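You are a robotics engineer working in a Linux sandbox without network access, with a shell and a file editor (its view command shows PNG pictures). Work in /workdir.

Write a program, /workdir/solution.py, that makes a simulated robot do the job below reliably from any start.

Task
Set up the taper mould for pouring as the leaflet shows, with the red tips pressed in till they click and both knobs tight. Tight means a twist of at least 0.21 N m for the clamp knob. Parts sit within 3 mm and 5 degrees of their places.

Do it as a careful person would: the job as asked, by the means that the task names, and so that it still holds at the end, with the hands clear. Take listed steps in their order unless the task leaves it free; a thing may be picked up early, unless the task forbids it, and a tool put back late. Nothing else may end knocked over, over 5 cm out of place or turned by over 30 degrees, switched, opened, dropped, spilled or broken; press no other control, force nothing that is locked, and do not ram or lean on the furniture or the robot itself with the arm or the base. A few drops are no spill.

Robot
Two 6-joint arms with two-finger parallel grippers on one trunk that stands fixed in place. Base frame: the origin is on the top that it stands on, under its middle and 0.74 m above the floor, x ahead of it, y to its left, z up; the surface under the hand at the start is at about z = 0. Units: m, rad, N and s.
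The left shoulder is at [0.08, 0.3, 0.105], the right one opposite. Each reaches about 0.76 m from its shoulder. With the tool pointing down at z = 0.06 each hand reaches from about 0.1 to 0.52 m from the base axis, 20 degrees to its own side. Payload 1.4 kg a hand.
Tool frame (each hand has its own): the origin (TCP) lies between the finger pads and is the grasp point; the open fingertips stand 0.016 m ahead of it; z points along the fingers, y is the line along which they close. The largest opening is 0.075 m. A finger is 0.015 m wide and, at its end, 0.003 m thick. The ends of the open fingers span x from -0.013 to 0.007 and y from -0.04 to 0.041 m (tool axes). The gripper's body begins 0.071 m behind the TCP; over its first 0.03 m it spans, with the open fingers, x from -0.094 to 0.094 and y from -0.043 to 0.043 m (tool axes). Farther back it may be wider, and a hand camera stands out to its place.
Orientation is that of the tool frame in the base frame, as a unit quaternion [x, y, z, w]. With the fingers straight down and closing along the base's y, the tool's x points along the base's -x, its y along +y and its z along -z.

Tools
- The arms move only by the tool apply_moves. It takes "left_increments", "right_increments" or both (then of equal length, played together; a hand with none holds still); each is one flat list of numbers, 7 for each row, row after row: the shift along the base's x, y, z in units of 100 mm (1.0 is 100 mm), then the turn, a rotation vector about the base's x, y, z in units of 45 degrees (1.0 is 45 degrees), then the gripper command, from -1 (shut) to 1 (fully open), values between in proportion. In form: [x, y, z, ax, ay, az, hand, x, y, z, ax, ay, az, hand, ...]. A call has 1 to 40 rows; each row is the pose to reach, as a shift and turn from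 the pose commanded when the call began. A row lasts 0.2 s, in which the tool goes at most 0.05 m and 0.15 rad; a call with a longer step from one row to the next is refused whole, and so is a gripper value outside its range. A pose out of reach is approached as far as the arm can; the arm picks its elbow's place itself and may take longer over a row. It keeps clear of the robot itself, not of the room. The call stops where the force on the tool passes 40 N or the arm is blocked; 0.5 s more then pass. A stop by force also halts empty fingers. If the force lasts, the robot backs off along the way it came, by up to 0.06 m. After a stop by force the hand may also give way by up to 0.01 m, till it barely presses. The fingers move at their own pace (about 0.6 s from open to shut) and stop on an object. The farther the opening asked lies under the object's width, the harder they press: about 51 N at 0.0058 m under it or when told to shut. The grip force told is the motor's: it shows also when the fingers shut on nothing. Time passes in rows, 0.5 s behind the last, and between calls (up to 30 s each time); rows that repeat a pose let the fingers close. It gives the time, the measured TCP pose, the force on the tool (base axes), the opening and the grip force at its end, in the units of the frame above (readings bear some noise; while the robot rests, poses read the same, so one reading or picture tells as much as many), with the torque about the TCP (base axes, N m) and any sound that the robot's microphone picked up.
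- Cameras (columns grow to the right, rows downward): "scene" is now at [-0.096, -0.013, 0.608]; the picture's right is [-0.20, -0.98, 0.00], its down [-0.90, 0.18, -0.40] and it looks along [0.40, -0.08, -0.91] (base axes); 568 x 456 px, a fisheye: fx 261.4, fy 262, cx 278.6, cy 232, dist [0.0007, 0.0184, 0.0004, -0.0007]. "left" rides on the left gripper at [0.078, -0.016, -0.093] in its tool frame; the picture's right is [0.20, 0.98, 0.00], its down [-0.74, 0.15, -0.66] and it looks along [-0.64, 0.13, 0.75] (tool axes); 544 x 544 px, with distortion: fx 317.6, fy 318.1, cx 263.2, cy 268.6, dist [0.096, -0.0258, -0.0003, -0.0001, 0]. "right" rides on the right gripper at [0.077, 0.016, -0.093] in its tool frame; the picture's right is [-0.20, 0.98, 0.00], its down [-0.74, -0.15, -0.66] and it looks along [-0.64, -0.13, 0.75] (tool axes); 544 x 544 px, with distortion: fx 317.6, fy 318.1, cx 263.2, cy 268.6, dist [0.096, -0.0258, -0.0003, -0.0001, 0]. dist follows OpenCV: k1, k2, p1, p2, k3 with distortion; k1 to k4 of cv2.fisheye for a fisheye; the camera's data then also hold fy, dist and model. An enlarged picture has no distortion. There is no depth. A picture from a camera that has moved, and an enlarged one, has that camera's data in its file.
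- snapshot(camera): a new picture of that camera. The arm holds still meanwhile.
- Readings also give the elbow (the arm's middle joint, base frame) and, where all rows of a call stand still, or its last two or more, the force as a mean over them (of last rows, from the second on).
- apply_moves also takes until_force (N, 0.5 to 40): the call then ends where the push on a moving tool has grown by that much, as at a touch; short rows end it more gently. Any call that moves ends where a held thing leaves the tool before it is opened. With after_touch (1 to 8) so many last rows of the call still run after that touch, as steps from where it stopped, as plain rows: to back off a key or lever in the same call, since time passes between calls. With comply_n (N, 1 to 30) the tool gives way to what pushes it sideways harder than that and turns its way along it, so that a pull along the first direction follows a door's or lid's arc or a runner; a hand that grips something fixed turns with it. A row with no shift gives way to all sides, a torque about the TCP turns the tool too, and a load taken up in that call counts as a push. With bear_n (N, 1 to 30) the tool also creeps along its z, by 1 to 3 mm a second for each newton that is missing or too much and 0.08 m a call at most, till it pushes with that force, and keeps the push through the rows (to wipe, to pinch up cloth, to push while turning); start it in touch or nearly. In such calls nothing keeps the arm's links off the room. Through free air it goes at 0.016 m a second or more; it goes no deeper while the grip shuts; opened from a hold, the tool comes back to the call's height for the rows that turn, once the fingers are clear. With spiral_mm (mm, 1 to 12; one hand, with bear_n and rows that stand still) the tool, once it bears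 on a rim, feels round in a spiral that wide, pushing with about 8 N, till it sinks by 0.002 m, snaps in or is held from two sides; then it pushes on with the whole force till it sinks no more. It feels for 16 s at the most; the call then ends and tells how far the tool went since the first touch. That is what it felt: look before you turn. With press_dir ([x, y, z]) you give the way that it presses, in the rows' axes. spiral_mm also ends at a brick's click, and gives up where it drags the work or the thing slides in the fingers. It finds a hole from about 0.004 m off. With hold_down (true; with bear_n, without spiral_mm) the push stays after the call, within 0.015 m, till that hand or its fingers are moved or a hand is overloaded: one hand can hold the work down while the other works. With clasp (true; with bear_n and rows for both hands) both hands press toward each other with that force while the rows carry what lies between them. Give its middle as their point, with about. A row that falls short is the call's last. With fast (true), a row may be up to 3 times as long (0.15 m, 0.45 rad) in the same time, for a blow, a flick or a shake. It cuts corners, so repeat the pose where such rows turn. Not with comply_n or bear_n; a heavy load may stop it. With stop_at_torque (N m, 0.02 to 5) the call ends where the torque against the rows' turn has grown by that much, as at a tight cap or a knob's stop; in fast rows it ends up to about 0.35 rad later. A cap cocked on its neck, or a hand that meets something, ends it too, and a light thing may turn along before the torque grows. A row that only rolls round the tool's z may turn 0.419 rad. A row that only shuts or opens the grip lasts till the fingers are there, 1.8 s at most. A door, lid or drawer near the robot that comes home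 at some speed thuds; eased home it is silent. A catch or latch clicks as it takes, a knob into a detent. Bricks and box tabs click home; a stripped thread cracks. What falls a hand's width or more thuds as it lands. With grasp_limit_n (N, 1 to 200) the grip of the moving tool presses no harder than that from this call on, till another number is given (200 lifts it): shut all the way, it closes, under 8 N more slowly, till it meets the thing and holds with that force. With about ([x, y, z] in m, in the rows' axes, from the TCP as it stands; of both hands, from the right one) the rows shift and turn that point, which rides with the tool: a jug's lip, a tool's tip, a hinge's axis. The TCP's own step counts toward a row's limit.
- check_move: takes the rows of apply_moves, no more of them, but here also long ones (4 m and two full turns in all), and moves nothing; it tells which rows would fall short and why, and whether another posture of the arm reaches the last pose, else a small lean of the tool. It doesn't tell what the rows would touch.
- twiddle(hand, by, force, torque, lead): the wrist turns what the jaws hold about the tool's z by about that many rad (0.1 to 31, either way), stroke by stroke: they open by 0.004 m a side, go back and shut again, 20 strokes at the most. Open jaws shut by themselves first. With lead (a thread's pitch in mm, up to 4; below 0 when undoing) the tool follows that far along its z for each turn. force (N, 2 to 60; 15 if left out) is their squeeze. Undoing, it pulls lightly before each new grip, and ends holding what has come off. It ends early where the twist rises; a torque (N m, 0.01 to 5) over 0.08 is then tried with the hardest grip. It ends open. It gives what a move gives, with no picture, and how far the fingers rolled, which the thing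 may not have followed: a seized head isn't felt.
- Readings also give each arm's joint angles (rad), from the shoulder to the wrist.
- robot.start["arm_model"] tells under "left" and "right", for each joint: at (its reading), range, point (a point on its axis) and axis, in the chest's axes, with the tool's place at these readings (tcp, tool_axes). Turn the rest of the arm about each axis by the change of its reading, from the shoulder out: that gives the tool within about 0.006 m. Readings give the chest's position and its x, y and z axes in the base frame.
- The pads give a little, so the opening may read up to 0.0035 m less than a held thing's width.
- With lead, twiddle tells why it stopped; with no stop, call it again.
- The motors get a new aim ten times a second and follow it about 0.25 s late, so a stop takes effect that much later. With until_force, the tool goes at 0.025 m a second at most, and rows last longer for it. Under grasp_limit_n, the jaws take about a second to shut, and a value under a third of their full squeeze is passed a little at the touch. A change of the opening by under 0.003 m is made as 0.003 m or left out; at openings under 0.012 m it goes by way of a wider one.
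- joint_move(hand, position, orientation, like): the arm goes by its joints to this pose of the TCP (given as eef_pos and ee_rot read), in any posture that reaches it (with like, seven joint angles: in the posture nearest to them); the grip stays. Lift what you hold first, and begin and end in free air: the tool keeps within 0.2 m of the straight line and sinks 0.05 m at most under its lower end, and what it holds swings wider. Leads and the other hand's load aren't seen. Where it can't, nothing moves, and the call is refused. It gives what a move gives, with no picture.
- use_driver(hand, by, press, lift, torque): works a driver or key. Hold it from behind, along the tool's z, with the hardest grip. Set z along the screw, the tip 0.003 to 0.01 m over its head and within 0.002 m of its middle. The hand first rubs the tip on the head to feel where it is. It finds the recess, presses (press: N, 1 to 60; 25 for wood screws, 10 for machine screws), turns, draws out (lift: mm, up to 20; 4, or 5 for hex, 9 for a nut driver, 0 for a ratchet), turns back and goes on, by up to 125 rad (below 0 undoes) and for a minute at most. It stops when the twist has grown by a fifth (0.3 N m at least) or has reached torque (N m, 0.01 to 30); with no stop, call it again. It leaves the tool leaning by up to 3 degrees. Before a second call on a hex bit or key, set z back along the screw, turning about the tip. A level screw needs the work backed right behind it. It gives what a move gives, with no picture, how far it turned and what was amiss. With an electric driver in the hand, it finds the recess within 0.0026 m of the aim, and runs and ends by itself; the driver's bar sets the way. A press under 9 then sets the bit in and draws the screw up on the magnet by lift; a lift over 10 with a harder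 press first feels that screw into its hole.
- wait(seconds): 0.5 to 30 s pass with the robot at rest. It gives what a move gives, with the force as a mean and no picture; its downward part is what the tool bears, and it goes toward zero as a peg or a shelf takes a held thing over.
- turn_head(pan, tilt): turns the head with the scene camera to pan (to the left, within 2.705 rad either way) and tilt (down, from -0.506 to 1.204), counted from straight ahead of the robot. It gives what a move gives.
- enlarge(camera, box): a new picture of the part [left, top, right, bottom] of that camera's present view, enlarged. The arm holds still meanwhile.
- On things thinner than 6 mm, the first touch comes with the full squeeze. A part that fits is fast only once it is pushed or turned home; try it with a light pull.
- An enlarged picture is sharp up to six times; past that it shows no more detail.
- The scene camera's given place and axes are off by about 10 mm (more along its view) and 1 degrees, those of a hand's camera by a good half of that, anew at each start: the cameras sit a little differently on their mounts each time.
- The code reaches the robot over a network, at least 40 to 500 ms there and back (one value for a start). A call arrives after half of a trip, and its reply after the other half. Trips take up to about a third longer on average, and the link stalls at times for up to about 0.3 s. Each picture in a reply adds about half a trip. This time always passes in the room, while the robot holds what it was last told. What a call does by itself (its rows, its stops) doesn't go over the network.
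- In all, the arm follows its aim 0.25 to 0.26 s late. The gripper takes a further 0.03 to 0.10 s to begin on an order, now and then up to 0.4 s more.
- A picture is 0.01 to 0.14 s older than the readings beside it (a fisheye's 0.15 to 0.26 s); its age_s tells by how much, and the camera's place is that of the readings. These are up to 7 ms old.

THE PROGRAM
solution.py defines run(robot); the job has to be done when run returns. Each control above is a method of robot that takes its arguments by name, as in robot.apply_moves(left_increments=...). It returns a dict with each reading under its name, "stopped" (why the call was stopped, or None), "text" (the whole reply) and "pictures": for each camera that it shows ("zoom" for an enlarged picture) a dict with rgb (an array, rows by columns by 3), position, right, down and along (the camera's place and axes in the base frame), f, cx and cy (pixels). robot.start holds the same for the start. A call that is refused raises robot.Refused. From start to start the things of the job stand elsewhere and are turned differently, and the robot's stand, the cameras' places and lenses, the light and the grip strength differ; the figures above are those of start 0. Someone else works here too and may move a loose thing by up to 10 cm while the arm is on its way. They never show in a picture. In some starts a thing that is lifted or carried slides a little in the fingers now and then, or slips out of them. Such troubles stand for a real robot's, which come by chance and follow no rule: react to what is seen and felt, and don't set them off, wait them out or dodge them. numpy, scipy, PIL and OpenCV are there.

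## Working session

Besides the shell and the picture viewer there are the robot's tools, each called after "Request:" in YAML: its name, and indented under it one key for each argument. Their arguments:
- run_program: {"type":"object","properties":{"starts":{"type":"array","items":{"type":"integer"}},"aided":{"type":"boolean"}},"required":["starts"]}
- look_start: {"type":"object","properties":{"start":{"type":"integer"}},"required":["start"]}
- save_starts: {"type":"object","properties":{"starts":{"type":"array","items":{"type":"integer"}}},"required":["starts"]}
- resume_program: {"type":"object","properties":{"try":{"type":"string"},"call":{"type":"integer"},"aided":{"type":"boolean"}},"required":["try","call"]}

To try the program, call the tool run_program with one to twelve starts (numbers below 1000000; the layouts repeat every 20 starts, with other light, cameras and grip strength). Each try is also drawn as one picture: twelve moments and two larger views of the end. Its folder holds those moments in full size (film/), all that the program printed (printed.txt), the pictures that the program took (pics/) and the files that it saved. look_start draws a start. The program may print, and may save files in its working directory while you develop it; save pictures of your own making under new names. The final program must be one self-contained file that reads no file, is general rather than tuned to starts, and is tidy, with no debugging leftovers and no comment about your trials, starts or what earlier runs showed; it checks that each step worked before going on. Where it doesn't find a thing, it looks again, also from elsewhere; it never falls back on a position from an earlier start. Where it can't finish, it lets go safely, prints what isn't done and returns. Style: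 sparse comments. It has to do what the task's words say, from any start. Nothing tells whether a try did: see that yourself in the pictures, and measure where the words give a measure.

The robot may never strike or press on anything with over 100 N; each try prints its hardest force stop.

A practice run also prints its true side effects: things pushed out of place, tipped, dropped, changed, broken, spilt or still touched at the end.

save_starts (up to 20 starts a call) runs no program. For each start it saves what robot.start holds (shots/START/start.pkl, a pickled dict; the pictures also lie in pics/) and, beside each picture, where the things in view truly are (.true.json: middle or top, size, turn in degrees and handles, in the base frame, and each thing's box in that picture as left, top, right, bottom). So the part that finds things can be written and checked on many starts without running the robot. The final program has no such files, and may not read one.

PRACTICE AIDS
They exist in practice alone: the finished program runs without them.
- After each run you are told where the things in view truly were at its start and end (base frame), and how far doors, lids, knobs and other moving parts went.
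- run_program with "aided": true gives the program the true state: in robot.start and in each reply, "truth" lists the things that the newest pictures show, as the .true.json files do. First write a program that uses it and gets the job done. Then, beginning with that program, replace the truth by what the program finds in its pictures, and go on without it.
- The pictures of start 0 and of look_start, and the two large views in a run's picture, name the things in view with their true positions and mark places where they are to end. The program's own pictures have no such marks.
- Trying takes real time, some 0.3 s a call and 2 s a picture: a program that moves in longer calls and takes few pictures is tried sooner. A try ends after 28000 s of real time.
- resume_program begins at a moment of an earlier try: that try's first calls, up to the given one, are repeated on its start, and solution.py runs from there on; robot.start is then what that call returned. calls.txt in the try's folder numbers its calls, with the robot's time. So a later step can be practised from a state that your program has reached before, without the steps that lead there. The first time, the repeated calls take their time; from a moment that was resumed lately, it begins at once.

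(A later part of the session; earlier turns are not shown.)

Request:
run_program:
  starts: [20,28,30,31,32,34,38,39]
  aided: true

```text
start 20: the program ran to its end; ended at 517 s after 344 calls; force stops 0; side effects: none; picture: runs/032_start20/film.png
truly, at the start (base frame, m): mould base middle [0.249, -0.202, 0.068], turned -90.0 degrees; mould tube middle [0.33, 0.218, 0.06], turned -93.0 degrees; mould tube middle [0.327, 0.17, 0.06], turned -93.0 degrees; mould tube middle [0.325, 0.123, 0.06], turned -93.0 degrees; wick pin middle [0.261, -0.5, 0.085], turned -87.0 degrees; mould tube middle [0.323, 0.075, 0.06], turned -93.0 degrees; wick pin middle [0.263, -0.545, 0.085], turned -87.0 degrees; mould tube middle [0.32, 0.027, 0.06], turned -93.0 degrees; wick pin middle [0.265, -0.589, 0.085], turned -87.0 degrees; tube brace middle [0.441, -0.369, 0.017], turned -86.0 degrees; pouring trough middle [0.432, 0.024, 0.014], turned -96.0 degrees; wick bridge middle [0.357, -0.219, 0.006], turned -91.0 degrees; mould tip middle [0.309, 0.338, 0.012], turned 142.0 degrees; mould tip middle [0.219, 0.109, 0.012], turned -159.0 degrees; mould tip middle [0.081, 0.119, 0.012], turned -46.0 degrees; mould tip middle [0.141, -0.113, 0.012], turned 107.0 degrees
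truly, at the end (base frame, m): mould base middle [0.249, -0.202, 0.068], turned -90.0 degrees; mould tube middle [0.33, 0.218, 0.06], turned -93.0 degrees; wick pin middle [0.256, -0.41, 0.085], turned -87.0 degrees; mould tube middle [0.327, 0.17, 0.06], turned -93.0 degrees; wick pin middle [0.259, -0.455, 0.085], turned -87.0 degrees; mould tube middle [0.325, 0.123, 0.06], turned -93.0 degrees; wick pin middle [0.261, -0.5, 0.085], turned -87.0 degrees; mould tube middle [0.323, 0.075, 0.06], turned -93.0 degrees; wick pin middle [0.263, -0.545, 0.085], turned -87.0 degrees; mould tube middle [0.32, 0.027, 0.06], turned -93.0 degrees; wick pin middle [0.265, -0.589, 0.085], turned -87.0 degrees; tube brace middle [0.441, -0.369, 0.017], turned -86.0 degrees; pouring trough middle [0.432, 0.024, 0.014], turned -96.0 degrees; wick bridge middle [0.357, -0.219, 0.006], turned -91.0 degrees; mould tip middle [0.25, -0.122, 0.021], turned 121.0 degrees; mould tip middle [0.249, -0.202, 0.02], turned -147.0 degrees
Looking again: the brace is out of reach
Looking again: the brace is out of reach
Looking again: the brace is out of reach
Looking again: the brace is out of reach
Stopped: too many troubles
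Not done: 1 x brace, 5 x tube, 1 x trough, 2 x knob, 1 x bridge, 5 x pin still to be fitted.

start 28: the program ran to its end; ended at 1405 s after 943 calls; force stops 0; side effects: none; picture: runs/032_start28/film.png
truly, at the start (base frame, m): mould base middle [0.335, 0.055, 0.068], turned -88.0 degrees; wick pin middle [0.335, -0.177, 0.085], turned -73.0 degrees; mould tube middle [0.389, 0.468, 0.06], turned -93.0 degrees; wick pin middle [0.348, -0.22, 0.085], turned -73.0 degrees; mould tube middle [0.387, 0.42, 0.06], turned -93.0 degrees; wick pin middle [0.361, -0.263, 0.085], turned -73.0 degrees; mould tube middle [0.385, 0.372, 0.06], turned -93.0 degrees; wick pin middle [0.375, -0.306, 0.085], turned -73.0 degrees; mould tube middle [0.383, 0.324, 0.06], turned -93.0 degrees; wick pin middle [0.388, -0.349, 0.085], turned -73.0 degrees; tube brace middle [0.475, -0.166, 0.017], turned -91.0 degrees; pouring trough middle [0.475, 0.232, 0.014], turned -92.0 degrees; wick bridge middle [0.143, 0.015, 0.006], turned -91.0 degrees; mould tip middle [0.484, 0.487, 0.012], turned 140.0 degrees; mould tip middle [0.304, 0.296, 0.012], turned 63.0 degrees; mould tip middle [0.18, 0.246, 0.012], turned 87.0 degrees
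truly, at the end (base frame, m): mould base middle [0.335, 0.055, 0.068], turned -88.0 degrees; mould tube middle [0.332, 0.135, 0.072], turned 178.0 degrees; wick pin middle [0.335, -0.177, 0.085], turned -73.0 degrees; mould tube middle [0.333, 0.095, 0.072], turned 127.0 degrees; wick pin middle [0.348, -0.22, 0.085], turned -73.0 degrees; mould tube middle [0.335, 0.055, 0.072], turned 137.0 degrees; wick pin middle [0.361, -0.263, 0.085], turned -73.0 degrees; mould tube middle [0.336, 0.015, 0.072], turned 107.0 degrees; wick pin middle [0.375, -0.306, 0.085], turned -73.0 degrees; mould tube middle [0.338, -0.025, 0.072], turned -172.0 degrees; wick pin middle [0.388, -0.349, 0.085], turned -73.0 degrees; tube brace middle [0.335, 0.055, 0.075], turned -88.0 degrees; pouring trough middle [0.336, 0.056, 0.136], turned -87.0 degrees; wick bridge middle [0.143, 0.015, 0.006], turned -91.0 degrees; mould tip middle [0.333, 0.095, 0.02], turned -143.0 degrees; mould tip middle [0.332, 0.135, 0.02], turned 88.0 degrees
Looking again: the knob is not where it was
Looking again: the knob doesn't go in
Looking again: the knob doesn't go in
Looking again: the knob is not where it was
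Stopped: too many troubles
Not done: 1 x knob, 1 x bridge, 5 x pin still to be fitted.

start 30: the program ran to its end; ended at 676 s after 526 calls; force stops 0; side effects: none; picture: runs/032_start30/film.png
truly, at the start (base frame, m): mould base middle [0.256, 0.258, 0.068], turned -84.0 degrees; mould tube middle [0.278, 0.673, 0.06], turned -90.0 degrees; wick pin middle [0.192, 0.02, 0.085], turned -86.0 degrees; mould tube middle [0.278, 0.625, 0.06], turned -90.0 degrees; wick pin middle [0.195, -0.025, 0.085], turned -86.0 degrees; mould tube middle [0.278, 0.577, 0.06], turned -90.0 degrees; wick pin middle [0.198, -0.07, 0.085], turned -86.0 degrees; mould tube middle [0.278, 0.529, 0.06], turned -90.0 degrees; wick pin middle [0.201, -0.114, 0.085], turned -86.0 degrees; wick pin middle [0.204, -0.159, 0.085], turned -86.0 degrees; tube brace middle [0.375, 0.071, 0.017], turned -91.0 degrees; pouring trough middle [0.381, 0.444, 0.014], turned -93.0 degrees; wick bridge middle [-0.026, 0.352, 0.006], turned 94.0 degrees; mould tip middle [0.178, 0.544, 0.012], turned 121.0 degrees; mould tip middle [0.113, 0.722, 0.012], turned -77.0 degrees; mould tip middle [0.396, 0.695, 0.012], turned 13.0 degrees
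truly, at the end (base frame, m): mould base middle [0.256, 0.258, 0.068], turned -84.0 degrees; mould tube middle [0.248, 0.338, 0.072], turned -120.0 degrees; wick pin middle [0.192, 0.02, 0.085], turned -86.0 degrees; mould tube middle [0.252, 0.298, 0.072], turned 130.0 degrees; wick pin middle [0.195, -0.025, 0.085], turned -86.0 degrees; mould tube middle [0.256, 0.258, 0.073], turned 132.0 degrees; wick pin middle [0.198, -0.07, 0.085], turned -86.0 degrees; mould tube middle [0.261, 0.218, 0.072], turned 119.0 degrees; wick pin middle [0.201, -0.114, 0.085], turned -86.0 degrees; mould tube middle [0.264, 0.178, 0.072], turned 150.0 degrees; wick pin middle [0.204, -0.159, 0.085], turned -86.0 degrees; tube brace middle [0.256, 0.258, 0.075], turned -84.0 degrees; pouring trough middle [0.38, 0.432, 0.014], turned -94.0 degrees; wick bridge middle [-0.026, 0.352, 0.006], turned 94.0 degrees; mould tip middle [0.26, 0.218, 0.02], turned -31.0 degrees; mould tip middle [0.248, 0.337, 0.02], turned 154.0 degrees
Looking again: the arm was stopped
Stopped: the arm was held up
Not done: 1 x trough, 2 x knob, 1 x bridge, 5 x pin still to be fitted.

start 31: the program ran to its end; ended at 1214 s after 901 calls; force stops 0; side effects: none; picture: runs/032_start31/film.png
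truly, at the start (base frame, m): mould base middle [0.288, -0.03, 0.068], turned -90.0 degrees; mould tube middle [0.337, 0.373, 0.06], turned -88.0 degrees; wick pin middle [0.189, -0.315, 0.085], turned -58.0 degrees; mould tube middle [0.338, 0.325, 0.06], turned -88.0 degrees; wick pin middle [0.213, -0.353, 0.085], turned -58.0 degrees; mould tube middle [0.34, 0.277, 0.06], turned -88.0 degrees; wick pin middle [0.237, -0.391, 0.085], turned -58.0 degrees; mould tube middle [0.341, 0.229, 0.06], turned -88.0 degrees; wick pin middle [0.26, -0.429, 0.085], turned -58.0 degrees; mould tube middle [0.342, 0.181, 0.06], turned -88.0 degrees; wick pin middle [0.284, -0.468, 0.085], turned -58.0 degrees; tube brace middle [0.437, -0.194, 0.017], turned -97.0 degrees; pouring trough middle [0.435, 0.192, 0.014], turned -88.0 degrees; wick bridge middle [0.358, -0.067, 0.006], turned -89.0 degrees; mould tip middle [0.207, 0.193, 0.012], turned 152.0 degrees; mould tip middle [0.261, 0.293, 0.012], turned 169.0 degrees
truly, at the end (base frame, m): mould base middle [0.288, -0.03, 0.068], turned -90.0 degrees; mould tube middle [0.289, 0.05, 0.073], turned 162.0 degrees; wick pin middle [0.189, -0.315, 0.085], turned -58.0 degrees; mould tube middle [0.29, 0.01, 0.081], turned 132.0 degrees; wick pin middle [0.213, -0.353, 0.085], turned -58.0 degrees; mould tube middle [0.288, -0.03, 0.072], turned -119.0 degrees; wick pin middle [0.237, -0.391, 0.085], turned -58.0 degrees; mould tube middle [0.288, -0.07, 0.072], turned -118.0 degrees; wick pin middle [0.26, -0.429, 0.085], turned -58.0 degrees; mould tube middle [0.288, -0.11, 0.072], turned -49.0 degrees; wick pin middle [0.284, -0.468, 0.085], turned -58.0 degrees; tube brace middle [0.288, -0.03, 0.076], turned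 -90.0 degrees; pouring trough middle [0.436, 0.191, 0.014], turned -87.0 degrees; wick bridge middle [0.118, 0.003, 0.006], turned -119.0 degrees; mould tip middle [0.288, -0.03, 0.02], turned 82.0 degrees; mould tip middle [0.288, 0.01, 0.02], turned -172.0 degrees
Looking again: the trough doesn't go in
Looking again: the trough doesn't go in
Looking again: the trough doesn't go in
Looking again: the trough doesn't go in
Stopped: too many troubles
Not done: 1 x trough, 2 x knob, 1 x bridge, 5 x pin still to be fitted.

start 32: the program ran to its end; ended at 390 s after 332 calls; force stops 0; side effects: none; picture: runs/032_start32/film.png
truly, at the start (base frame, m): mould base middle [0.285, 0.007, 0.068], turned -93.0 degrees; mould tube middle [0.391, 0.344, 0.06], turned -79.0 degrees; wick pin middle [0.303, -0.255, 0.085], turned -102.0 degrees; mould tube middle [0.4, 0.297, 0.06], turned -79.0 degrees; wick pin middle [0.282, -0.295, 0.085], turned -115.0 degrees; mould tube middle [0.409, 0.25, 0.06], turned -79.0 degrees; wick pin middle [0.261, -0.335, 0.085], turned -137.0 degrees; mould tube middle [0.418, 0.202, 0.06], turned -79.0 degrees; mould tube middle [0.427, 0.155, 0.06], turned -79.0 degrees; tube brace middle [0.489, -0.276, 0.017], turned -96.0 degrees; pouring trough middle [0.499, 0.154, 0.014], turned -92.0 degrees; wick bridge middle [0.414, -0.046, 0.006], turned -87.0 degrees; mould tip middle [0.119, 0.115, 0.012], turned -27.0 degrees; mould tip middle [0.243, 0.305, 0.012], turned 72.0 degrees; mould tip middle [0.232, 0.233, 0.012], turned 144.0 degrees; mould tip middle [0.102, 0.421, 0.012], turned -90.0 degrees
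truly, at the end (base frame, m): mould base middle [0.285, 0.007, 0.068], turned -93.0 degrees; mould tube middle [0.391, 0.344, 0.06], turned -79.0 degrees; wick pin middle [0.303, -0.255, 0.085], turned -102.0 degrees; mould tube middle [0.4, 0.297, 0.06], turned -79.0 degrees; wick pin middle [0.282, -0.295, 0.085], turned -115.0 degrees; mould tube middle [0.409, 0.25, 0.06], turned -79.0 degrees; wick pin middle [0.261, -0.335, 0.085], turned -137.0 degrees; mould tube middle [0.418, 0.202, 0.06], turned -79.0 degrees; wick pin middle [0.24, -0.375, 0.085], turned -113.0 degrees; mould tube middle [0.427, 0.155, 0.06], turned -79.0 degrees; wick pin middle [0.219, -0.414, 0.085], turned -115.0 degrees; tube brace middle [0.489, -0.276, 0.017], turned -96.0 degrees; pouring trough middle [0.499, 0.154, 0.014], turned -92.0 degrees; wick bridge middle [0.414, -0.046, 0.006], turned -87.0 degrees; mould tip middle [0.285, 0.007, 0.02], turned -46.0 degrees; mould tip middle [0.289, 0.087, 0.021], turned 3.0 degrees
Looking again: the tip is not gripped
Looking again: the tip is not gripped
Looking again: the tip is not gripped
Looking again: the tip is not gripped
Stopped: too many troubles
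Not done: 1 x tip, 1 x brace, 5 x tube, 1 x trough, 2 x knob, 1 x bridge, 5 x pin still to be fitted.

start 34: the program ran to its end; ended at 1660 s after 817 calls; force stops 0; side effects: none; picture: runs/032_start34/film.png
truly, at the start (base frame, m): mould base middle [0.318, 0.047, 0.068], turned -84.0 degrees; mould tube middle [0.392, 0.48, 0.06], turned -90.0 degrees; wick pin middle [0.362, -0.198, 0.085], turned -88.0 degrees; mould tube middle [0.392, 0.432, 0.06], turned -90.0 degrees; wick pin middle [0.363, -0.243, 0.085], turned -88.0 degrees; mould tube middle [0.392, 0.384, 0.06], turned -90.0 degrees; wick pin middle [0.364, -0.288, 0.085], turned -88.0 degrees; mould tube middle [0.392, 0.336, 0.06], turned -90.0 degrees; wick pin middle [0.366, -0.332, 0.085], turned -88.0 degrees; mould tube middle [0.391, 0.288, 0.06], turned -90.0 degrees; wick pin middle [0.367, -0.377, 0.085], turned -88.0 degrees; tube brace middle [0.483, -0.175, 0.017], turned -94.0 degrees; pouring trough middle [0.491, 0.226, 0.014], turned -89.0 degrees; wick bridge middle [0.408, 0.052, 0.006], turned -90.0 degrees; mould tip middle [0.293, 0.309, 0.012], turned 172.0 degrees; mould tip middle [0.201, 0.367, 0.012], turned 1.0 degrees
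truly, at the end (base frame, m): mould base middle [0.318, 0.048, 0.068], turned -84.0 degrees; mould tube middle [0.31, 0.128, 0.072], turned 160.0 degrees; wick pin middle [0.362, -0.198, 0.085], turned -88.0 degrees; mould tube middle [0.315, 0.088, 0.072], turned 130.0 degrees; wick pin middle [0.363, -0.243, 0.085], turned -88.0 degrees; mould tube middle [0.318, 0.048, 0.072], turned 130.0 degrees; wick pin middle [0.364, -0.288, 0.085], turned -88.0 degrees; mould tube middle [0.322, 0.008, 0.072], turned 150.0 degrees; wick pin middle [0.366, -0.332, 0.085], turned -88.0 degrees; mould tube middle [0.326, -0.032, 0.072], turned -170.0 degrees; wick pin middle [0.367, -0.377, 0.085], turned -88.0 degrees; tube brace middle [0.318, 0.048, 0.075], turned -84.0 degrees; pouring trough middle [0.321, 0.049, 0.136], turned -83.0 degrees; wick bridge middle [0.408, 0.052, 0.006], turned -90.0 degrees; mould tip middle [0.322, 0.008, 0.02], turned 165.0 degrees; mould tip middle [0.314, 0.087, 0.02], turned 78.0 degrees
Looking again: the knob doesn't go in
Looking again: the knob or its place is not seen
Looking again: the knob or its place is not seen
Looking again: the knob or its place is not seen
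Stopped: too many troubles
Not done: 1 x knob, 1 x bridge, 5 x pin still to be fitted.

start 38: the program ran to its end; ended at 979 s after 823 calls; force stops 0; side effects: none; picture: runs/032_start38/film.png
truly, at the start (base frame, m): mould base middle [0.197, 0.136, 0.068], turned 90.0 degrees; mould tube middle [0.288, 0.537, 0.06], turned -93.0 degrees; wick pin middle [0.29, -0.059, 0.085], turned -83.0 degrees; mould tube middle [0.286, 0.489, 0.06], turned -93.0 degrees; wick pin middle [0.294, -0.103, 0.085], turned -81.0 degrees; wick pin middle [0.296, -0.151, 0.085], turned -73.0 degrees; mould tube middle [0.281, 0.394, 0.06], turned -93.0 degrees; wick pin middle [0.301, -0.193, 0.085], turned -63.0 degrees; mould tube middle [0.278, 0.346, 0.06], turned -93.0 degrees; wick pin middle [0.307, -0.242, 0.085], turned -74.0 degrees; tube brace middle [0.395, -0.032, 0.017], turned -90.0 degrees; pouring trough middle [0.396, 0.374, 0.014], turned -92.0 degrees; wick bridge middle [0.278, 0.129, 0.006], turned -87.0 degrees; mould tip middle [0.0, 0.198, 0.012], turned 78.0 degrees; mould tip middle [0.203, 0.611, 0.012], turned 90.0 degrees; mould tip middle [-0.009, 0.49, 0.012], turned 126.0 degrees
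truly, at the end (base frame, m): mould base middle [0.197, 0.136, 0.068], turned 90.0 degrees; mould tube middle [0.198, 0.216, 0.077], turned 176.0 degrees; wick pin middle [0.29, -0.059, 0.085], turned -83.0 degrees; mould tube middle [0.198, 0.176, 0.073], turned 109.0 degrees; wick pin middle [0.294, -0.103, 0.085], turned -81.0 degrees; mould tube middle [0.197, 0.137, 0.072], turned 107.0 degrees; wick pin middle [0.296, -0.151, 0.085], turned -73.0 degrees; mould tube middle [0.197, 0.097, 0.072], turned 127.0 degrees; wick pin middle [0.301, -0.193, 0.085], turned -63.0 degrees; mould tube middle [0.197, 0.056, 0.072], turned 167.0 degrees; wick pin middle [0.307, -0.242, 0.085], turned -74.0 degrees; tube brace middle [0.197, 0.137, 0.075], turned -90.0 degrees; pouring trough middle [0.197, 0.137, 0.133], turned 89.0 degrees; mould tip middle [0.196, 0.056, 0.02], turned -129.0 degrees; mould tip middle [0.197, 0.216, 0.02], turned 40.0 degrees; mould tip middle [0.197, 0.176, 0.021], turned -165.0 degrees
Looking again: the trough is not right down
Looking again: the trough is not right down
Looking again: the trough is not right down
Looking again: the knob is not where it was
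Stopped: too many troubles
Not done: 2 x knob, 1 x bridge, 5 x pin still to be fitted.

start 39: the program ran to its end; ended at 1478 s after 996 calls; force stops 0; side effects: none; picture: runs/032_start39/film.png
truly, at the start (base frame, m): mould base middle [0.323, 0.267, 0.068], turned -87.0 degrees; mould tube middle [0.378, 0.685, 0.06], turned -88.0 degrees; wick pin middle [0.341, 0.001, 0.085], turned -123.0 degrees; mould tube middle [0.379, 0.637, 0.06], turned -88.0 degrees; wick pin middle [0.317, -0.036, 0.085], turned -123.0 degrees; mould tube middle [0.381, 0.589, 0.06], turned -88.0 degrees; wick pin middle [0.292, -0.074, 0.085], turned -123.0 degrees; wick pin middle [0.268, -0.112, 0.085], turned -123.0 degrees; wick pin middle [0.243, -0.15, 0.085], turned -123.0 degrees; tube brace middle [0.475, 0.097, 0.017], turned -86.0 degrees; pouring trough middle [0.472, 0.445, 0.014], turned -87.0 degrees; wick bridge middle [0.407, 0.203, 0.006], turned -92.0 degrees; mould tip middle [0.247, 0.764, 0.012], turned -172.0 degrees; mould tip middle [0.109, 0.656, 0.012], turned 1.0 degrees; mould tip middle [0.264, 0.642, 0.012], turned -135.0 degrees; mould tip middle [0.051, 0.475, 0.012], turned -86.0 degrees
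truly, at the end (base frame, m): mould base middle [0.323, 0.267, 0.068], turned -87.0 degrees; mould tube middle [0.319, 0.347, 0.072], turned -128.0 degrees; wick pin middle [0.341, 0.001, 0.085], turned -123.0 degrees; mould tube middle [0.321, 0.307, 0.072], turned -98.0 degrees; wick pin middle [0.317, -0.036, 0.085], turned -123.0 degrees; mould tube middle [0.323, 0.267, 0.072], turned 142.0 degrees; wick pin middle [0.292, -0.074, 0.085], turned -123.0 degrees; mould tube middle [0.324, 0.227, 0.072], turned 132.0 degrees; wick pin middle [0.268, -0.112, 0.085], turned -123.0 degrees; mould tube middle [0.326, 0.187, 0.072], turned 162.0 degrees; wick pin middle [0.243, -0.15, 0.085], turned -123.0 degrees; tube brace middle [0.323, 0.267, 0.075], turned -87.0 degrees; pouring trough middle [0.322, 0.268, 0.136], turned 92.0 degrees; wick bridge middle [0.407, 0.203, 0.006], turned -92.0 degrees; mould tip middle [0.319, 0.347, 0.02], turned -163.0 degrees; mould tip middle [0.321, 0.307, 0.02], turned -139.0 degrees
Looking again: the tube is not right down
Looking again: the knob or its place is not seen
Looking again: no base is found
Looking again: no base is found
Stopped: too many troubles
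Not done: 1 x knob, 1 x bridge, 5 x pin still to be fitted.
```

```bash
cd /workdir; for s in 20 28 30 31 32 34 38 39; do echo "== $s"; grep -E "====|TROUBLE|STOPPED|barred|LOST|SEATED" runs/032_start$s/notes.txt | sed -E 's/==== PLAN //; s/\[([0-9]+) [0-9]+s\]/\1/' | cut -c1-150 | tr '\n' ';' | sed 's/SEATED [a-z]* /OK/g'; echo; done
```

```text
== 20
63 tip left cost 7.1 lean 20 -0.08;95 OK;97 barred right [1.46 0.92 0.82 1.13 1.79 0.64] [0.41];98 barred right [1.45 0.88 0.89 1.05 1.71 0.38] [0.59];100 barred right [ 1.37  0.74  1.21  0.78  1.23 -0.65] [0.59];113 tip right cost 9.4 lean 38 0.0;117 barred right [-0.44 -0.53  2.54  1.13  1.57  0.61] [0.57];118 barred right [-0.51 -0.57  2.56  1.15  1.57  0.8 ] [0.72];119 barred right [ 0.08 -0.55  2.55  1.14  1.57 -0.71] [0.66];120 barred right [ 0.14 -0.59  2.57  1.17  1.57 -0.91] [0.78];121 barred right [-0.56 -0.61  2.57  1.18  1.57  1.01] [0.81];122 barred right [ 0.3  -0.43  2.53  1.17  1.69 -0.74] [0.67];123 barred right [-0.28 -0.71  2.59  1.13  1.69  0.76] [0.77];124 barred right [ 0.19 -0.64  2.58  1.2   1.57 -1.12] [0.84];125 barred right [-0.08 -0.71  2.59  1.23  1.4  -1.38] [0.87];126 barred right [-0.61 -0.67  2.59  1.21  1.57  1.23] [0.83];127 barred right [-0.31 -0.71  2.59  1.21  1.74  1.25] [0.87];128 barred right [-0.1  -0.71  2.59  1.15  1.43 -0.88] [0.83];129 barred right [1.41 1.12 0.49 1.01 1.62 0.09] [0.68];130 barred right [ 1.38  1.13  0.46  1.03  1.48 -0.16] [0.72];131 barred right [1.41 0.87 1.02 0.6  1.63 0.08] [0.68];132 barred right [ 1.38  0.87  1.01  0.61  1.45 -0.15] [0.72];135 ==== RELAY tip left 5.002552454130484 [ 0.16 -0.  ] 0.0;149 tip right cost 4.0 lean 20 -0.04;178 OK;178 tip right cost 3.8 lean 10 0.0;208 OK;208 tip right cost 3.6 lean 10 0.04;233 OK;233 tip right cost 4.0 lean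 10 0.08;260 OK;260 brace left cost inf lean 20 0.0;273 !!!! TROUBLE the brace is out of reach;282 brace left cost inf lean 20 0.0;295 !!!! TROUBLE the brace is out of reach;304 brace left cost inf lean 20 0.0;316 !!!! TROUBLE the brace is out of reach;325 brace left cost inf lean 20 0.0;334 !!!! TROUBLE the brace is out of reach;343 !!!! STOPPED too many troubles;
== 28
66 tip left cost 4.3 lean 20 -0.08;95 OK;95 tip left cost 3.3 lean 10 -0.04;121 OK;121 tip left cost 3.5 lean 10 0.0;145 OK;145 tip left cost 4.1 lean 20 0.04;175 OK;179 tip left cost 9.0 lean 30 0.08;190 barred right [-0.43 -0.51  2.54  1.13  1.58  0.61] [0.61];191 barred right [-0.5  -0.55  2.56  1.15  1.58  0.81] [0.74];192 barred right [-0.28 -0.69  2.59  1.12  1.7   0.76] [0.8];193 barred right [-0.36 -0.49  2.53  1.11  1.58  0.42] [0.69];194 barred right [-0.31 -0.69  2.59  1.2   1.74  1.26] [0.85];195 barred right [ 0.14 -0.57  2.57  1.16  1.57 -0.91] [0.83];196 barred right [-0.07 -0.69  2.59  1.22  1.4  -1.38] [0.91];197 barred right [-0.31 -0.69  2.59  1.24  1.75  1.52] [0.85];198 barred right [-0.1  -0.69  2.59  1.14  1.44 -0.88] [0.84];199 barred right [ 0.08 -0.53  2.55  1.14  1.57 -0.71] [0.85];200 barred right [-0.29 -0.69  2.59  1.16  1.72  1.01] [0.85];201 barred right [-0.55 -0.6   2.58  1.17  1.58  1.02] [0.8];201 ==== RELAY tip left 4.692430518320673 [0.2  0.08] 0.0;218 tip right cost 3.8 lean 10 0.08;249 OK;249 brace right cost 3.4 lean 38 0.0;279 OK;279 tube left cost 1.9 lean 20 0.08;318 OK;318 tube left cost 3.0 lean 20 0.04;359 OK;359 tube left cost 3.3 lean 20 0.0;395 OK;395 tube left cost 3.2 lean 30 -0.04;430 OK;430 tube left cost 2.9 lean 30 -0.08;465 OK;465 trough left cost 6.7 lean 38 0.0;490 OK;490 knob left cost 1.2 lean 30 -0.148;694 STOPPED left ['stopped in row 10 (left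 hand): the torque grew by the amount asked; the commanded pose is now the measured one'];719 OK;719 knob right cost 1.1 lean 30 0.148;722 !!!! TROUBLE the knob is not where it was;753 knob right cost 1.3 lean 30 0.148;837 !!!! TROUBLE the knob doesn't go in;844 knob right cost 1.9 lean 38 0.148;927 !!!! TROUBLE the knob doesn't go in;934 knob right cost 1.4 lean 30 0.148;936 !!!! TROUBLE the knob is not where it was;942 !!!! STOPPED too many troubles;
== 30
63 tip left cost 3.5 lean 10 -0.08;93 OK;93 tip left cost 4.5 lean 20 -0.04;119 OK;119 tip left cost 3.4 lean 10 0.0;146 OK;146 tip left cost 3.4 lean 10 0.04;175 OK;175 tip left cost 4.9 lean 10 0.08;199 OK;200 barred left [ 0.71 -0.67  2.59  1.18  1.39 -1.27] [0.55];201 barred left [ 0.43 -0.67  2.6   1.23  1.21 -1.56] [0.57];202 barred left [ 0.49 -0.67  2.59  1.24  1.73  1.64] [0.55];204 barred right [1.43 0.81 1.07 0.75 1.69 0.25] [0.36];205 barred right [1.45 0.68 1.35 0.47 1.74 0.25] [0.37];207 barred right [ 1.33  0.74  1.29  0.54  1.2  -0.49] [0.44];248 barred right [ 1.82 -0.52  2.69  1.    2.36  1.62] [0.14];254 barred right [ 2.05 -0.64  2.63  1.22  2.35  1.69] [0.52];255 barred left [ 0.51 -0.67  2.6   1.12  1.69  0.87] [0.48];261 barred right [ 2.05 -0.83  2.69  1.18  2.35  1.44] [0.72];265 barred right [ 0.53 -0.85  2.76  0.94  0.81 -1.13] [0.96];269 barred right [ 1.67 -1.09  2.81  0.86  2.17  0.76] [0.91];273 barred right [ 0.5  -0.66  2.69  1.01  0.76 -1.42] [0.43];279 ==== RELAY knob left 4.422467167348467 [0.16 0.12] 0.0;298 brace left cost 2.4 lean 30 0.0;326 OK;326 tube left cost 2.3 lean 20 0.08;365 OK;365 tube left cost 4.4 lean 20 0.04;400 OK;400 tube left cost 3.4 lean 20 0.0;435 OK;435 tube left cost 2.5 lean 20 -0.04;473 OK;473 tube left cost 1.8 lean 20 -0.08;506 OK;506 trough left cost 5.0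 lean 10 0.0;515 STOPPED left ['the left upper arm leant on something, up to 27 N', 'stops so far: 1', 'stopped in row 4 (left hand): the arm was blocked; the comm;515 !!!! TROUBLE the arm was stopped;517 !!!! STOPPED the arm was held up;
== 31
64 tip left cost 3.3 lean 10 -0.08;92 OK;92 tip left cost 3.7 lean 10 -0.04;115 OK;115 tip left cost 3.5 lean 10 0.0;143 OK;143 tip left cost 5.7 lean 20 0.04;170 OK;170 tip right cost 3.8 lean 10 0.08;201 OK;212 barred left [ 0.69 -0.64  2.67  0.99  0.91 -1.36] [0.18];213 barred left [ 0.87 -0.64  2.64  0.96  1.08 -1.17] [0.09];216 barred left [ 0.57 -0.6   2.59  1.19  2.23  1.63] [0.48];219 barred left [ 0.34 -0.65  2.56  1.13  2.08  1.36] [0.39];220 barred left [ 0.63 -0.63  2.63  1.09  1.05 -1.45] [0.38];221 barred right [1.47 0.6  1.44 0.61 1.77 0.37] [0.74];222 barred right [1.44 0.72 1.31 0.49 1.8  0.32] [0.91];223 barred right [1.46 0.61 1.49 0.42 1.82 0.34] [0.89];224 barred right [1.47 0.64 1.34 0.84 1.7  0.4 ] [0.56];225 barred right [1.42 0.85 1.02 0.78 1.75 0.33] [0.89];226 barred right [1.41 0.85 1.09 0.58 1.79 0.3 ] [0.89];227 barred right [1.48 0.53 1.69 0.17 1.87 0.32] [0.81];227 ==== RELAY bridge right 12.349378247741598 [ 0.12 -0.  ] 59.99999999999999;241 brace right cost 2.5 lean 30 0.0;267 OK;267 tube left cost 2.0 lean 20 0.08;307 OK;307 tube left cost 3.2 lean 20 0.04;344 OK;344 tube left cost 3.3 lean 30 0.0;383 OK;383 tube left cost 3.0 lean 30 -0.04;421 OK;421 tube right cost 3.4 lean 38 -0.08;459 OK;459 trough left cost 2.5 lean 30 0.0;560 !!!! TROUBLE the trough doesn't go in;569 trough left cost 2.6 lean 38 0.0;669 !!!! TROUBLE the trough doesn't go in;678 trough left cost 3.0 lean 30 0.0;784 !!!! TROUBLE the trough doesn't go in;793 trough left cost 3.0 lean 30 0.0;891 !!!! TROUBLE the trough doesn't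 go in;900 !!!! STOPPED too many troubles;
== 32
89 barred left [-1.37 -0.6   2.47  1.14  1.7   0.71] [0.01];90 barred left [-1.38 -0.6   2.47  1.18  1.73  0.97] [0.04];91 barred left [-1.39 -0.59  2.46  1.21  1.75  1.23] [0.01];91 tip left cost 4.9 lean 10 0.08;95 STOPPED left ;98 STOPPED left ;101 !!!! TROUBLE the tip is not gripped;120 tip left cost 3.3 lean 10 0.08;146 OK;146 tip left cost 3.3 lean 10 0.04;174 OK;174 tip left cost 3.3 lean 10 0.0;202 OK;202 tip left cost 3.3 lean 10 -0.04;226 OK;226 tip left cost 10.9 lean 10 -0.08;228 barred left [-1.19 -0.59  2.6   1.09  1.93  1.42] [0.02];230 barred left [1.42 0.82 1.04 1.18 1.69 0.89] [0.02];230 ==== RELAY tip left 5.6048127060090165 [0.2  0.08] 0.0;234 STOPPED left ;237 STOPPED left ;240 !!!! TROUBLE the tip is not gripped;253 tip left cost 10.7 lean 10 -0.08;264 ==== RELAY tip left 6.000484810878364 [0.16 0.12] 0.0;267 STOPPED left ;270 STOPPED left ;273 !!!! TROUBLE the tip is not gripped;286 tip left cost 10.2 lean 10 -0.08;287 barred left [-1.93 -0.6   2.61  1.2   0.92 -1.7 ] [0.29];304 barred right [ 0.22 -0.49  2.51  1.1   1.4  -1.34] [0.17];305 barred right [ 0.03 -0.61  2.57  1.01  1.27 -0.99] [0.31];309 ==== RELAY tip left 6.020557784129538 [0.2  0.08] 0.0;312 STOPPED left ;315 STOPPED left ;318 !!!! TROUBLE the tip is not gripped;331 !!!! STOPPED too many troubles;
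== 34
80 tip left cost 4.1 lean 10 -0.08;109 OK;109 tip left cost 4.5 lean 0 -0.04;135 OK;135 tip left cost 3.4 lean 10 0.0;163 OK;163 tip left cost 3.5 lean 10 0.04;191 OK;191 tip right cost 3.7 lean 10 0.08;222 OK;222 brace right cost 2.4 lean 30 0.0;250 OK;250 tube left cost 1.3 lean 20 0.08;284 OK;284 tube left cost 1.9 lean 20 0.04;319 OK;319 tube left cost 2.1 lean 20 0.0;356 OK;356 tube left cost 2.6 lean 20 -0.04;392 OK;392 tube left cost 2.2 lean 30 -0.08;426 OK;426 trough left cost 1.9 lean 30 0.0;452 OK;452 knob left cost 1.2 lean 30 -0.148;648 STOPPED left ['stopped in row 23 (left hand): the torque grew by the amount asked; the commanded pose is now the measured one'];656 OK;656 knob right cost 1.3 lean 30 0.148;744 !!!! TROUBLE the knob doesn't go in;751 knob left cost 1.8 lean 38 0.148;780 !!!! TROUBLE the knob or its place is not seen;791 !!!! TROUBLE the knob or its place is not seen;802 !!!! TROUBLE the knob or its place is not seen;808 !!!! STOPPED too many troubles;
== 38
92 tip left cost 3.4 lean 10 -0.08;119 OK;119 tip left cost 4.7 lean 20 -0.04;160 OK;160 tip left cost 3.3 lean 10 0.0;185 OK;185 tip left cost 3.3 lean 10 0.04;213 OK;216 tip left cost 9.9 lean 0 0.08;244 barred left [ 1.72 -0.61  2.57  1.23  1.02 -1.7 ] [0.3];252 ==== RELAY tip left 5.879855502832751 [0.32 0.04] 0.0;255 STOPPED left ;258 STOPPED left ;271 tip right cost 3.8 lean 10 0.08;302 OK;302 brace right cost 1.8 lean 20 0.0;330 OK;330 tube left cost 2.6 lean 20 0.08;365 OK;365 tube left cost 3.0 lean 20 0.04;402 OK;402 tube left cost 2.3 lean 20 0.0;450 OK;450 tube left cost 2.0 lean 20 -0.04;489 OK;489 tube left cost 1.4 lean 20 -0.08;524 OK;524 trough left cost 3.1 lean 30 0.0;614 !!!! TROUBLE the trough is not right down;622 trough right cost 1.4 lean 30 0.0;677 !!!! TROUBLE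 the trough is not right down;684 trough right cost 1.5 lean 30 0.0;752 !!!! TROUBLE the trough is not right down;759 trough right cost 1.3 lean 30 0.0;813 OK;813 knob left cost 6.9 lean 30 -0.148;816 !!!! TROUBLE the knob is not where it was;822 !!!! STOPPED too many troubles;
== 39
94 tip left cost 5.4 lean 30 -0.08;125 OK;125 tip left cost 3.5 lean 10 -0.04;155 OK;155 tip left cost 3.5 lean 10 0.0;183 OK;183 tip left cost 3.5 lean 10 0.04;209 OK;209 tip left cost 4.6 lean 10 0.08;236 OK;244 brace left cost 6.0 lean 38 0.0;272 OK;272 tube left cost 2.7 lean 30 0.08;405 !!!! TROUBLE the tube is not right down;414 tube left cost 1.8 lean 20 0.08;442 OK;442 tube left cost 4.8 lean 30 0.04;476 OK;476 tube left cost 4.6 lean 20 0.0;509 OK;509 tube left cost 3.7 lean 20 -0.04;551 OK;551 tube left cost 2.6 lean 20 -0.08;588 OK;588 trough left cost 5.5 lean 30 0.0;613 OK;617 knob left cost 4.8 lean 20 -0.148;810 STOPPED left ['stopped in row 8 (left hand): the torque grew by the amount asked; the commanded pose is now the measured one'];820 OKUNSEEN;820 knob left cost 1.2 lean 30 0.148;832 !!!! TROUBLE the knob or its place is not seen;908 !!!! TROUBLE no base is found;982 !!!! TROUBLE no base is found;986 !!!! STOPPED too many troubles;
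```

```bash
cd /workdir && for s in 20 28 31 32 39; do echo "== $s"; awk '/==== PLAN brace/{exit} {print}' runs/032_start$s/notes.txt | grep -E "land|press|down|shut" | sed -E 's/\[([0-9]+) [0-9]+s\]/\1/; s/Mz [-0-9.]+//; s/ +/ /g' | cut -c1-130 | head -22; done
```

```text
== 20
71 shut 28.799999999999997 8.3
79 land [-1. -1. 6.7] [-0.1 -0.1 -0.2] F [-1.5, 0.5, 1.8] gap 30.4 true [0.248, -0.123, 0.027] [0.015, 0.04] 1
81 land [0.8 1.7 6.7] [ 0. 0.1 -0. ] F [-1.4, 2.8, 2.1] gap 30.4 true [0.251, -0.121, 0.027] [0.015, 0.04] 1
83 land [ 0.8 -0.8 6.8] [-0.3 0.2 -0.1] F [-0.8, 1.0, 2.1] gap 30.4 true [0.251, -0.123, 0.027] [0.015, 0.04] 1
85 press 12 [-2.2 0.3 -0.7] [ 0.3 0.3 -0.2] F [0.7, -1.0, 14.4] gap 29.9 true [0.25, -0.122, 0.021] [0.009, 0.034] 2
86 press 19 [-2.8 0.5 -1.8] [ 0.3 0.6 -0.2] F [-1.1, 2.9, 18.7] gap 29.9 true [0.25, -0.122, 0.021] [0.009, 0.034] 2
87 press 25 [-4.3 0.8 -3.2] [ 0.4 1. -0.3] F [-1.1, 2.2, 22.9] gap 29.9 ['heard: snap'] true [0.25, -0.122, 0.021] [0.009, 0.034] 
92 down [0.1 0.5 1.1] [-0.2 -1.1 0.1] F [-0.4, -1.2, 1.9] gap 30.1 true [0.25, -0.122, 0.021] [0.009, 0.034] 2
140 shut 27.7 12.0
155 shut 27.7 11.8
163 land [-0.7 -0. 4.7] [-0.2 0.2 -0.1] F [0.0, 0.7, 4.4] gap 29.7 
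165 land [0.2 0. 4.9] [ 0.1 -0.1 0.2] F [-0.4, -0.3, 3.4] gap 29.7 
167 press 12 [ 0.5 -0.4 3.6] [ 0.1 -0.2 -0.2] F [1.0, 0.1, 17.0] gap 29.5 
168 press 19 [-0.6 0.5 -0.8] [-0.1 0.2 0.1] F [0.1, 2.4, 18.5] gap 29.5 
169 press 25 [-3.8 0.9 -6.3] [0.3 1.1 0.5] F [-0.1, 2.2, 21.1] gap 29.7 
170 press 30 [-3.4 1.5 -6.5] [0.2 1.1 0.5] F [0.3, 2.0, 19.6] gap 29.5 
175 down [0.4 1.6 1.9] [-8.7 -5.8 0.6] F [-1.0, 0.5, 3.1] gap 29.7 
185 shut 28.6 9.1
193 land [-0. -1.6 7. ] [-0.4 -0. 0.2] F [-0.1, -1.1, 3.5] gap 30.1 true [0.249, -0.203, 0.027] [0.014, 0.039] 2
195 land [0. 1.1 8.2] [-0.1 0.2 -0.1] F [0.6, -0.9, 3.3] gap 30.1 true [0.248, -0.2, 0.028] [0.015, 0.04] 1
197 land [-0.3 0.9 6.9] [-0. 0.1 0.4] F [0.2, 0.3, 3.6] gap 30.1 true [0.248, -0.201, 0.027] [0.014, 0.039] 1
199 press 12 [-0.5 -0.3 2.7] [-0.2 0. 0.2] F [0.3, -0.3, 15.0] gap 29.7 true [0.249, -0.203, 0.023] [0.011, 0.036] 2
== 28
74 shut 27.7 11.7
82 land [-0.1 1.3 7.5] [ 0.2 0.2 -0. ] F [0.7, 1.7, 3.1] gap 29.6 true [0.333, 0.136, 0.027] [0.015, 0.039] 0
84 land [0.3 0.2 7.5] [ 0.1 -0.1 0. ] F [-0.2, -0.2, 1.6] gap 29.6 true [0.332, 0.135, 0.027] [0.015, 0.039] 0
86 press 12 [-0.9 0.7 3.2] [0.1 0. 0.1] F [-0.5, 0.9, 14.3] gap 29.6 true [0.332, 0.135, 0.024] [0.011, 0.036] 1
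87 press 19 [-1.8 0.6 -1.2] [-0. 0.4 0.1] F [0.8, -0.2, 20.6] gap 29.6 ['heard: snap'] true [0.332, 0.134, 0.02] [0.008, 0.032] 0
92 down [ 0.2 -0.5 0.3] [ 0.4 -0.3 -0. ] F [0.6, -0.6, 0.9] gap 29.6 true [0.332, 0.134, 0.02] [0.008, 0.032] 0
100 shut 28.099999999999998 9.1
108 land [0.3 1.1 7.5] [ 0.2 -0.2 -0. ] F [0.2, -0.3, 2.8] gap 29.6 true [0.334, 0.093, 0.027] [0.015, 0.039] 1
110 land [0.6 0. 6.4] [ 0. -0.1 -0.1] F [0.9, 0.2, 2.6] gap 29.6 true [0.334, 0.094, 0.026] [0.014, 0.038] 1
112 press 12 [-0.2 -0.9 2.9] [-0.1 -0.1 -0. ] F [-0.9, -0.5, 15.8] gap 29.6 true [0.334, 0.094, 0.023] [0.011, 0.036] 1
113 press 19 [-0.3 -1.4 -0.4] [ 0. -0. -0.] F [-0.1, -0.7, 22.5] gap 29.6 ['heard: snap'] true [0.334, 0.094, 0.02] [0.008, 0.032]
118 down [0.3 0.4 0.3] [ 1. -0.4 0.1] F [0.3, 0.4, 1.4] gap 29.6 true [0.334, 0.094, 0.02] [0.008, 0.032] 1
126 shut 27.7 12.4
134 land [-0.1 -0. 7.2] [0.2 0.1 0.1] F [0.9, 0.0, 2.3] gap 29.6 
136 press 12 [-0.4 -1.7 0.8] [-0.6 0. -0.2] F [-0.4, 0.0, 13.8] gap 29.6 
137 press 19 [-0.1 -1.8 -1.1] [-0.2 0.2 -0.4] F [2.2, -0.4, 17.0] gap 29.6 ['heard: snap']
142 down [ 0.3 -0.3 0.7] [ 0.8 -0.1 -0.3] F [2.0, -0.6, 1.8] gap 29.6 
152 shut 28.9 9.5
160 land [-0.8 -0.7 6.7] [-0.2 0. -0.1] F [-0.1, -0.7, 2.0] gap 30.4 
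162 land [1.4 0.3 7.6] [-0.1 -0. 0.1] F [-0.9, 1.8, 2.9] gap 30.4 
164 land [-0. 0.8 7.6] [0.2 0. 0.1] F [-0.6, -0.8, 3.1] gap 30.4 
166 press 12 [-1.2 1.9 4.2] [0.3 0.4 0.1] F [-1.1, 0.3, 13.7] gap 30.0 
== 31
70 shut 27.7 12.0
78 land [0.6 1.6 7.9] [ 0.1 -0.1 0.1] F [1.4, -0.3, 3.0] gap 30.1 
80 land [-1.2 -1.7 7.1] [0. 0.2 0.2] F [1.3, -0.3, 3.7] gap 30.1 
82 land [0.9 0.6 7.5] [ 0. -0.2 -0.1] F [1.5, 0.1, 2.6] gap 30.1 
84 press 12 [-1.6 -0.9 -0.1] [ 0.1 0.6 -0.2] F [0.5, 0.6, 13.7] gap 29.9 ['heard: snap']
89 down [-0.5 -0. 0.9] [ 0.2 -1. -0.2] F [-1.0, 1.6, 0.4] gap 30.1 
97 shut 27.5 10.9
105 land [-0. 0.1 7.1] [ 0.1 -0.2 -0.1] F [0.9, -1.3, 3.3] gap 29.7 true [0.289, 0.009, 0.027] [0.014, 0.039] 1
107 press 12 [-0.6 1.7 1.1] [ 0.2 0.2 -0.1] F [-0.6, -0.8, 14.0] gap 29.5 ['heard: snap'] true [0.288, 0.01, 0.021] [0.009, 0.033]
112 down [0.1 1. 1.4] [-1.1 0.2 0.1] F [-2.0, 0.2, -0.3] gap 29.7 true [0.288, 0.01, 0.021] [0.009, 0.033] 0
120 shut 27.7 11.3
128 land [-0.8 -1.5 7.5] [-0.2 0.5 -0.2] F [1.4, -2.4, 2.0] gap 30.1 true [0.288, -0.031, 0.027] [0.015, 0.039] 0
130 land [-0.1 2. 8.4] [0. 0.2 0.1] F [1.8, -1.0, 3.5] gap 30.1 true [0.291, -0.031, 0.028] [0.016, 0.04] 0
132 land [-0.1 -0.5 7.2] [-0. 0.2 -0. ] F [1.7, -2.0, 3.8] gap 30.1 true [0.288, -0.031, 0.026] [0.014, 0.038] 0
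134 press 12 [-2.6 -1.6 2.8] [ 0. 0.5 -0.1] F [0.9, -0.3, 14.6] gap 29.9 true [0.288, -0.03, 0.023] [0.01, 0.036] 2
135 press 19 [-2.8 -0.7 -0.5] [0. 0.6 0. ] F [-1.1, 0.0, 19.4] gap 29.9 ['heard: snap'] true [0.288, -0.03, 0.02] [0.008, 0.033] 1
140 down [-1.9 0.1 0.9] [ 0.1 -0.5 0.1] F [-2.2, 2.1, -0.4] gap 30.1 true [0.288, -0.03, 0.02] [0.008, 0.033] 1
148 shut 27.900000000000002 12.2
156 land [-0.9 -0.4 7. ] [-0.2 0.1 -0.1] F [1.0, 0.3, 3.6] gap 30.4 
158 land [1.4 1.1 7.3] [ 0.2 -0.4 -0.2] F [1.0, -0.7, 2.8] gap 30.4 
160 land [-0.4 -1.1 6.9] [ 0.1 -0.1 0.1] F [1.4, -1.3, 3.0] gap 30.4 
162 press 12 [ 1.4 1.1 -1.1] [ 0.2 -0.4 0.2] F [-0.5, 0.9, 14.9] gap 30.1 ['heard: snap']
== 32
101 shut 0.0 4.5
125 shut 27.2 11.7
133 land [-1.1 -0. 6.2] [-0.2 0.2 0.3] F [1.2, 0.1, 2.9] gap 29.6 true [0.289, 0.089, 0.027] [0.014, 0.04] 3
135 land [ 0.5 -0.1 6.2] [-0.1 -0.1 -0.2] F [0.5, -0.1, 2.7] gap 29.6 true [0.289, 0.087, 0.027] [0.014, 0.039] 2
137 press 12 [ 0.8 -0.5 1.5] [ 0. -0.2 -0.1] F [1.9, 0.0, 14.9] gap 29.6 true [0.289, 0.087, 0.023] [0.011, 0.036] 2
138 press 19 [ 0.5 -0.9 -1.9] [-0.1 0. -0.2] F [-1.1, 0.7, 17.1] gap 29.6 ['heard: snap'] true [0.289, 0.087, 0.021] [0.008, 0.033
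143 down [0.3 0.4 0.6] [ 0.3 -0.2 -0.1] F [0.6, -0.8, 1.8] gap 29.6 true [0.289, 0.087, 0.021] [0.008, 0.033] 2
153 shut 27.2 12.3
161 land [0.8 0.3 6.8] [ 0.1 -0.1 -0.1] F [1.0, 0.1, 3.2] gap 29.6 
163 land [-0.3 0.3 6.2] [-0.1 0.2 0.1] F [-0.8, -0.9, 4.8] gap 29.6 
165 press 12 [-0.6 -1.3 1.7] [-0.3 -0.1 0.1] F [0.2, -0.2, 13.9] gap 29.6 
166 press 19 [-0. -2.6 -2.4] [-0.7 0.1 -0.1] F [-0.9, -0.5, 19.1] gap 29.6 ['heard: snap']
171 down [-1. -0.5 0.4] [ 0.2 -1.2 -0.1] F [-1.5, 0.4, 1.1] gap 29.6 
179 shut 27.2 12.3
187 land [-0.6 -0.7 7.7] [ 0.2 0.1 -0.1] F [-0.4, -0.1, 2.0] gap 30.4 true [0.284, 0.005, 0.027] [0.015, 0.04] 1
189 land [1.7 0.4 8.2] [0.1 0.1 0.2] F [-0.1, 0.6, 4.2] gap 30.4 true [0.288, 0.006, 0.028] [0.016, 0.04] 0
191 land [-1.9 -0.2 7.8] [ 0.1 0.2 -0.2] F [0.1, 0.8, 1.1] gap 30.4 true [0.284, 0.006, 0.028] [0.015, 0.04] 0
193 press 12 [-1.7 0.2 2.2] [-0.1 0.3 0. ] F [-0.3, -1.4, 15.0] gap 30.0 true [0.285, 0.007, 0.023] [0.011, 0.036] 0
194 press 19 [-2.7 -0.6 -2.2] [-0.1 0.6 0.1] F [-0.4, 0.4, 18.8] gap 30.0 ['heard: snap'] true [0.285, 0.007, 0.02] [0.008, 0.032]
199 down [-0.8 0.9 0.7] [-1.2 -0.6 0.3] F [-0.8, 0.5, 1.1] gap 30.4 true [0.285, 0.007, 0.02] [0.008, 0.032] 0
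207 shut 27.599999999999998 11.8
215 land [ 0.3 -0.1 7.2] [-0.1 -0.1 -0. ] F [1.8, -2.0, 2.8] gap 30.4 
== 39
102 shut 27.599999999999998 12.5
110 land [-1.2 1.6 7.4] [ 0.1 -0.1 0.2] F [-0.1, -1.4, 1.4] gap 29.8 true [0.317, 0.347, 0.028] [0.015, 0.04] 2
112 land [ 0.2 -2.3 7.5] [-0.1 -0.2 -0.3] F [0.3, -0.3, 2.5] gap 29.8 true [0.319, 0.344, 0.028] [0.015, 0.04] 2
114 land [-1. 0.8 7.5] [ 0. 0.1 -0.1] F [1.2, 0.3, 1.5] gap 29.8 true [0.317, 0.347, 0.028] [0.015, 0.04] 2
116 press 12 [ 0.4 -0.1 2.8] [-0.4 -0.1 -0.1] F [-0.8, -1.5, 13.0] gap 29.5 true [0.319, 0.347, 0.024] [0.011, 0.036] 2
117 press 19 [-0.3 -0.7 -1.3] [-0.5 0.1 -0.1] F [0.5, -0.1, 19.0] gap 29.5 ['heard: snap'] true [0.319, 0.347, 0.02] [0.008, 0.033
122 down [ 0.7 0.6 -0. ] [ 0.6 -0.4 -0. ] F [2.1, -0.2, 1.7] gap 30.0 true [0.319, 0.347, 0.02] [0.008, 0.033] 1
132 shut 27.4 12.6
140 land [ 0.5 -0.3 6.4] [ 0.1 -0. -0. ] F [-0.9, 0.6, 2.0] gap 29.8 true [0.32, 0.306, 0.027] [0.014, 0.039] 1
142 land [0.6 0. 6.7] [-0.2 -0.2 0. ] F [-1.1, -1.8, 3.6] gap 29.8 true [0.32, 0.305, 0.027] [0.015, 0.039] 1
144 land [-1.1 0.2 7.5] [ 0. -0.1 0. ] F [1.1, -1.1, 4.2] gap 29.5 true [0.321, 0.307, 0.026] [0.014, 0.039] 2
146 press 12 [ 0.2 -0.1 4. ] [-0.1 -0.2 -0.1] F [-0.1, 0.4, 16.9] gap 29.3 true [0.321, 0.307, 0.023] [0.01, 0.036] 2
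147 press 19 [ 0.2 -0.3 1.2] [-0.1 -0.3 -0.1] F [0.3, -0.3, 21.9] gap 29.3 ['heard: snap'] true [0.321, 0.307, 0.02] [0.008, 0.033
152 down [-1.1 -1.6 1.1] [ 1. -0.3 -0. ] F [-0.5, -0.4, -0.4] gap 29.5 true [0.321, 0.307, 0.02] [0.008, 0.033] 2
160 shut 28.099999999999998 8.8
168 land [1.5 0.2 8.5] [-0. -0.2 0.2] F [0.8, -0.2, 6.6] gap 29.8 
170 land [-0.8 -0.8 7. ] [-0.3 0.1 -0.1] F [0.0, 0.8, 3.2] gap 29.8 
172 land [1.9 0. 8.6] [-0.2 -0.4 -0. ] F [-1.4, -0.2, 5.2] gap 29.8 
174 press 12 [ 2.3 -0.6 7.2] [-0. -0.3 -0.1] F [0.4, 0.4, 19.4] gap 29.5 
175 press 19 [ 0.2 -1. -1.4] [-0.5 0.2 -0. ] F [0.0, -1.9, 21.4] gap 29.8 ['heard: snap']
180 down [-0.1 0.2 0.5] [ 1.1 -0.6 0. ] F [-0.5, -0.3, 0.5] gap 29.8 
189 shut 28.799999999999997 9.5
```

```bash
cd /workdir && for s in 20 28 30 31 32 34 38 39; do echo $s $(ls -l --time-style=+%H:%M:%S runs/032_start$s/see0001.jpg runs/032_start$s/notes.txt runs/032_start$s/film.png | awk '{print $6}') $(ls runs/032_start$s/pics | grep -c png) $(du -sh runs/032_start$s | cut -f1); done; df -h /workdir | tail -1; ls -l --time-style=+%H:%M:%S runs/032_start39/cp*.pkl | awk '{print $6,$7}' | sed 's/runs.*cp//' | tr '\n' ' '
```

```text
20 00:00:00 14:52:12 14:41:13 141 76M
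28 00:00:00 15:44:03 14:41:32 315 169M
30 00:00:00 15:00:42 14:41:30 173 98M
31 00:00:00 15:27:34 14:41:10 309 156M
32 00:00:00 14:48:52 14:41:32 162 86M
34 00:00:00 15:56:01 14:41:36 283 151M
38 00:00:00 15:21:52 14:41:12 334 182M
39 00:00:00 15:37:06 14:41:11 394 197M
/dev/vda        252G  4.5G   77G   6% /
14:43:17 0094.pkl 14:44:06 0125.pkl 14:45:02 0155.pkl 14:45:56 0183.pkl 14:46:35 0209.pkl 14:47:31 0244.pkl 14:48:14 0272.pkl 14:56:50 0414.pkl 14:57:54 0442.pkl 14:59:38 0476.pkl 15:01:14 0509.pkl 15:03:36 0551.pkl 15:05:47 0588.pkl 15:06:57 0613.pkl 15:32:44 0820.pkl 15:33:06 0838.pkl 15:34:55 0912.pkl 
```

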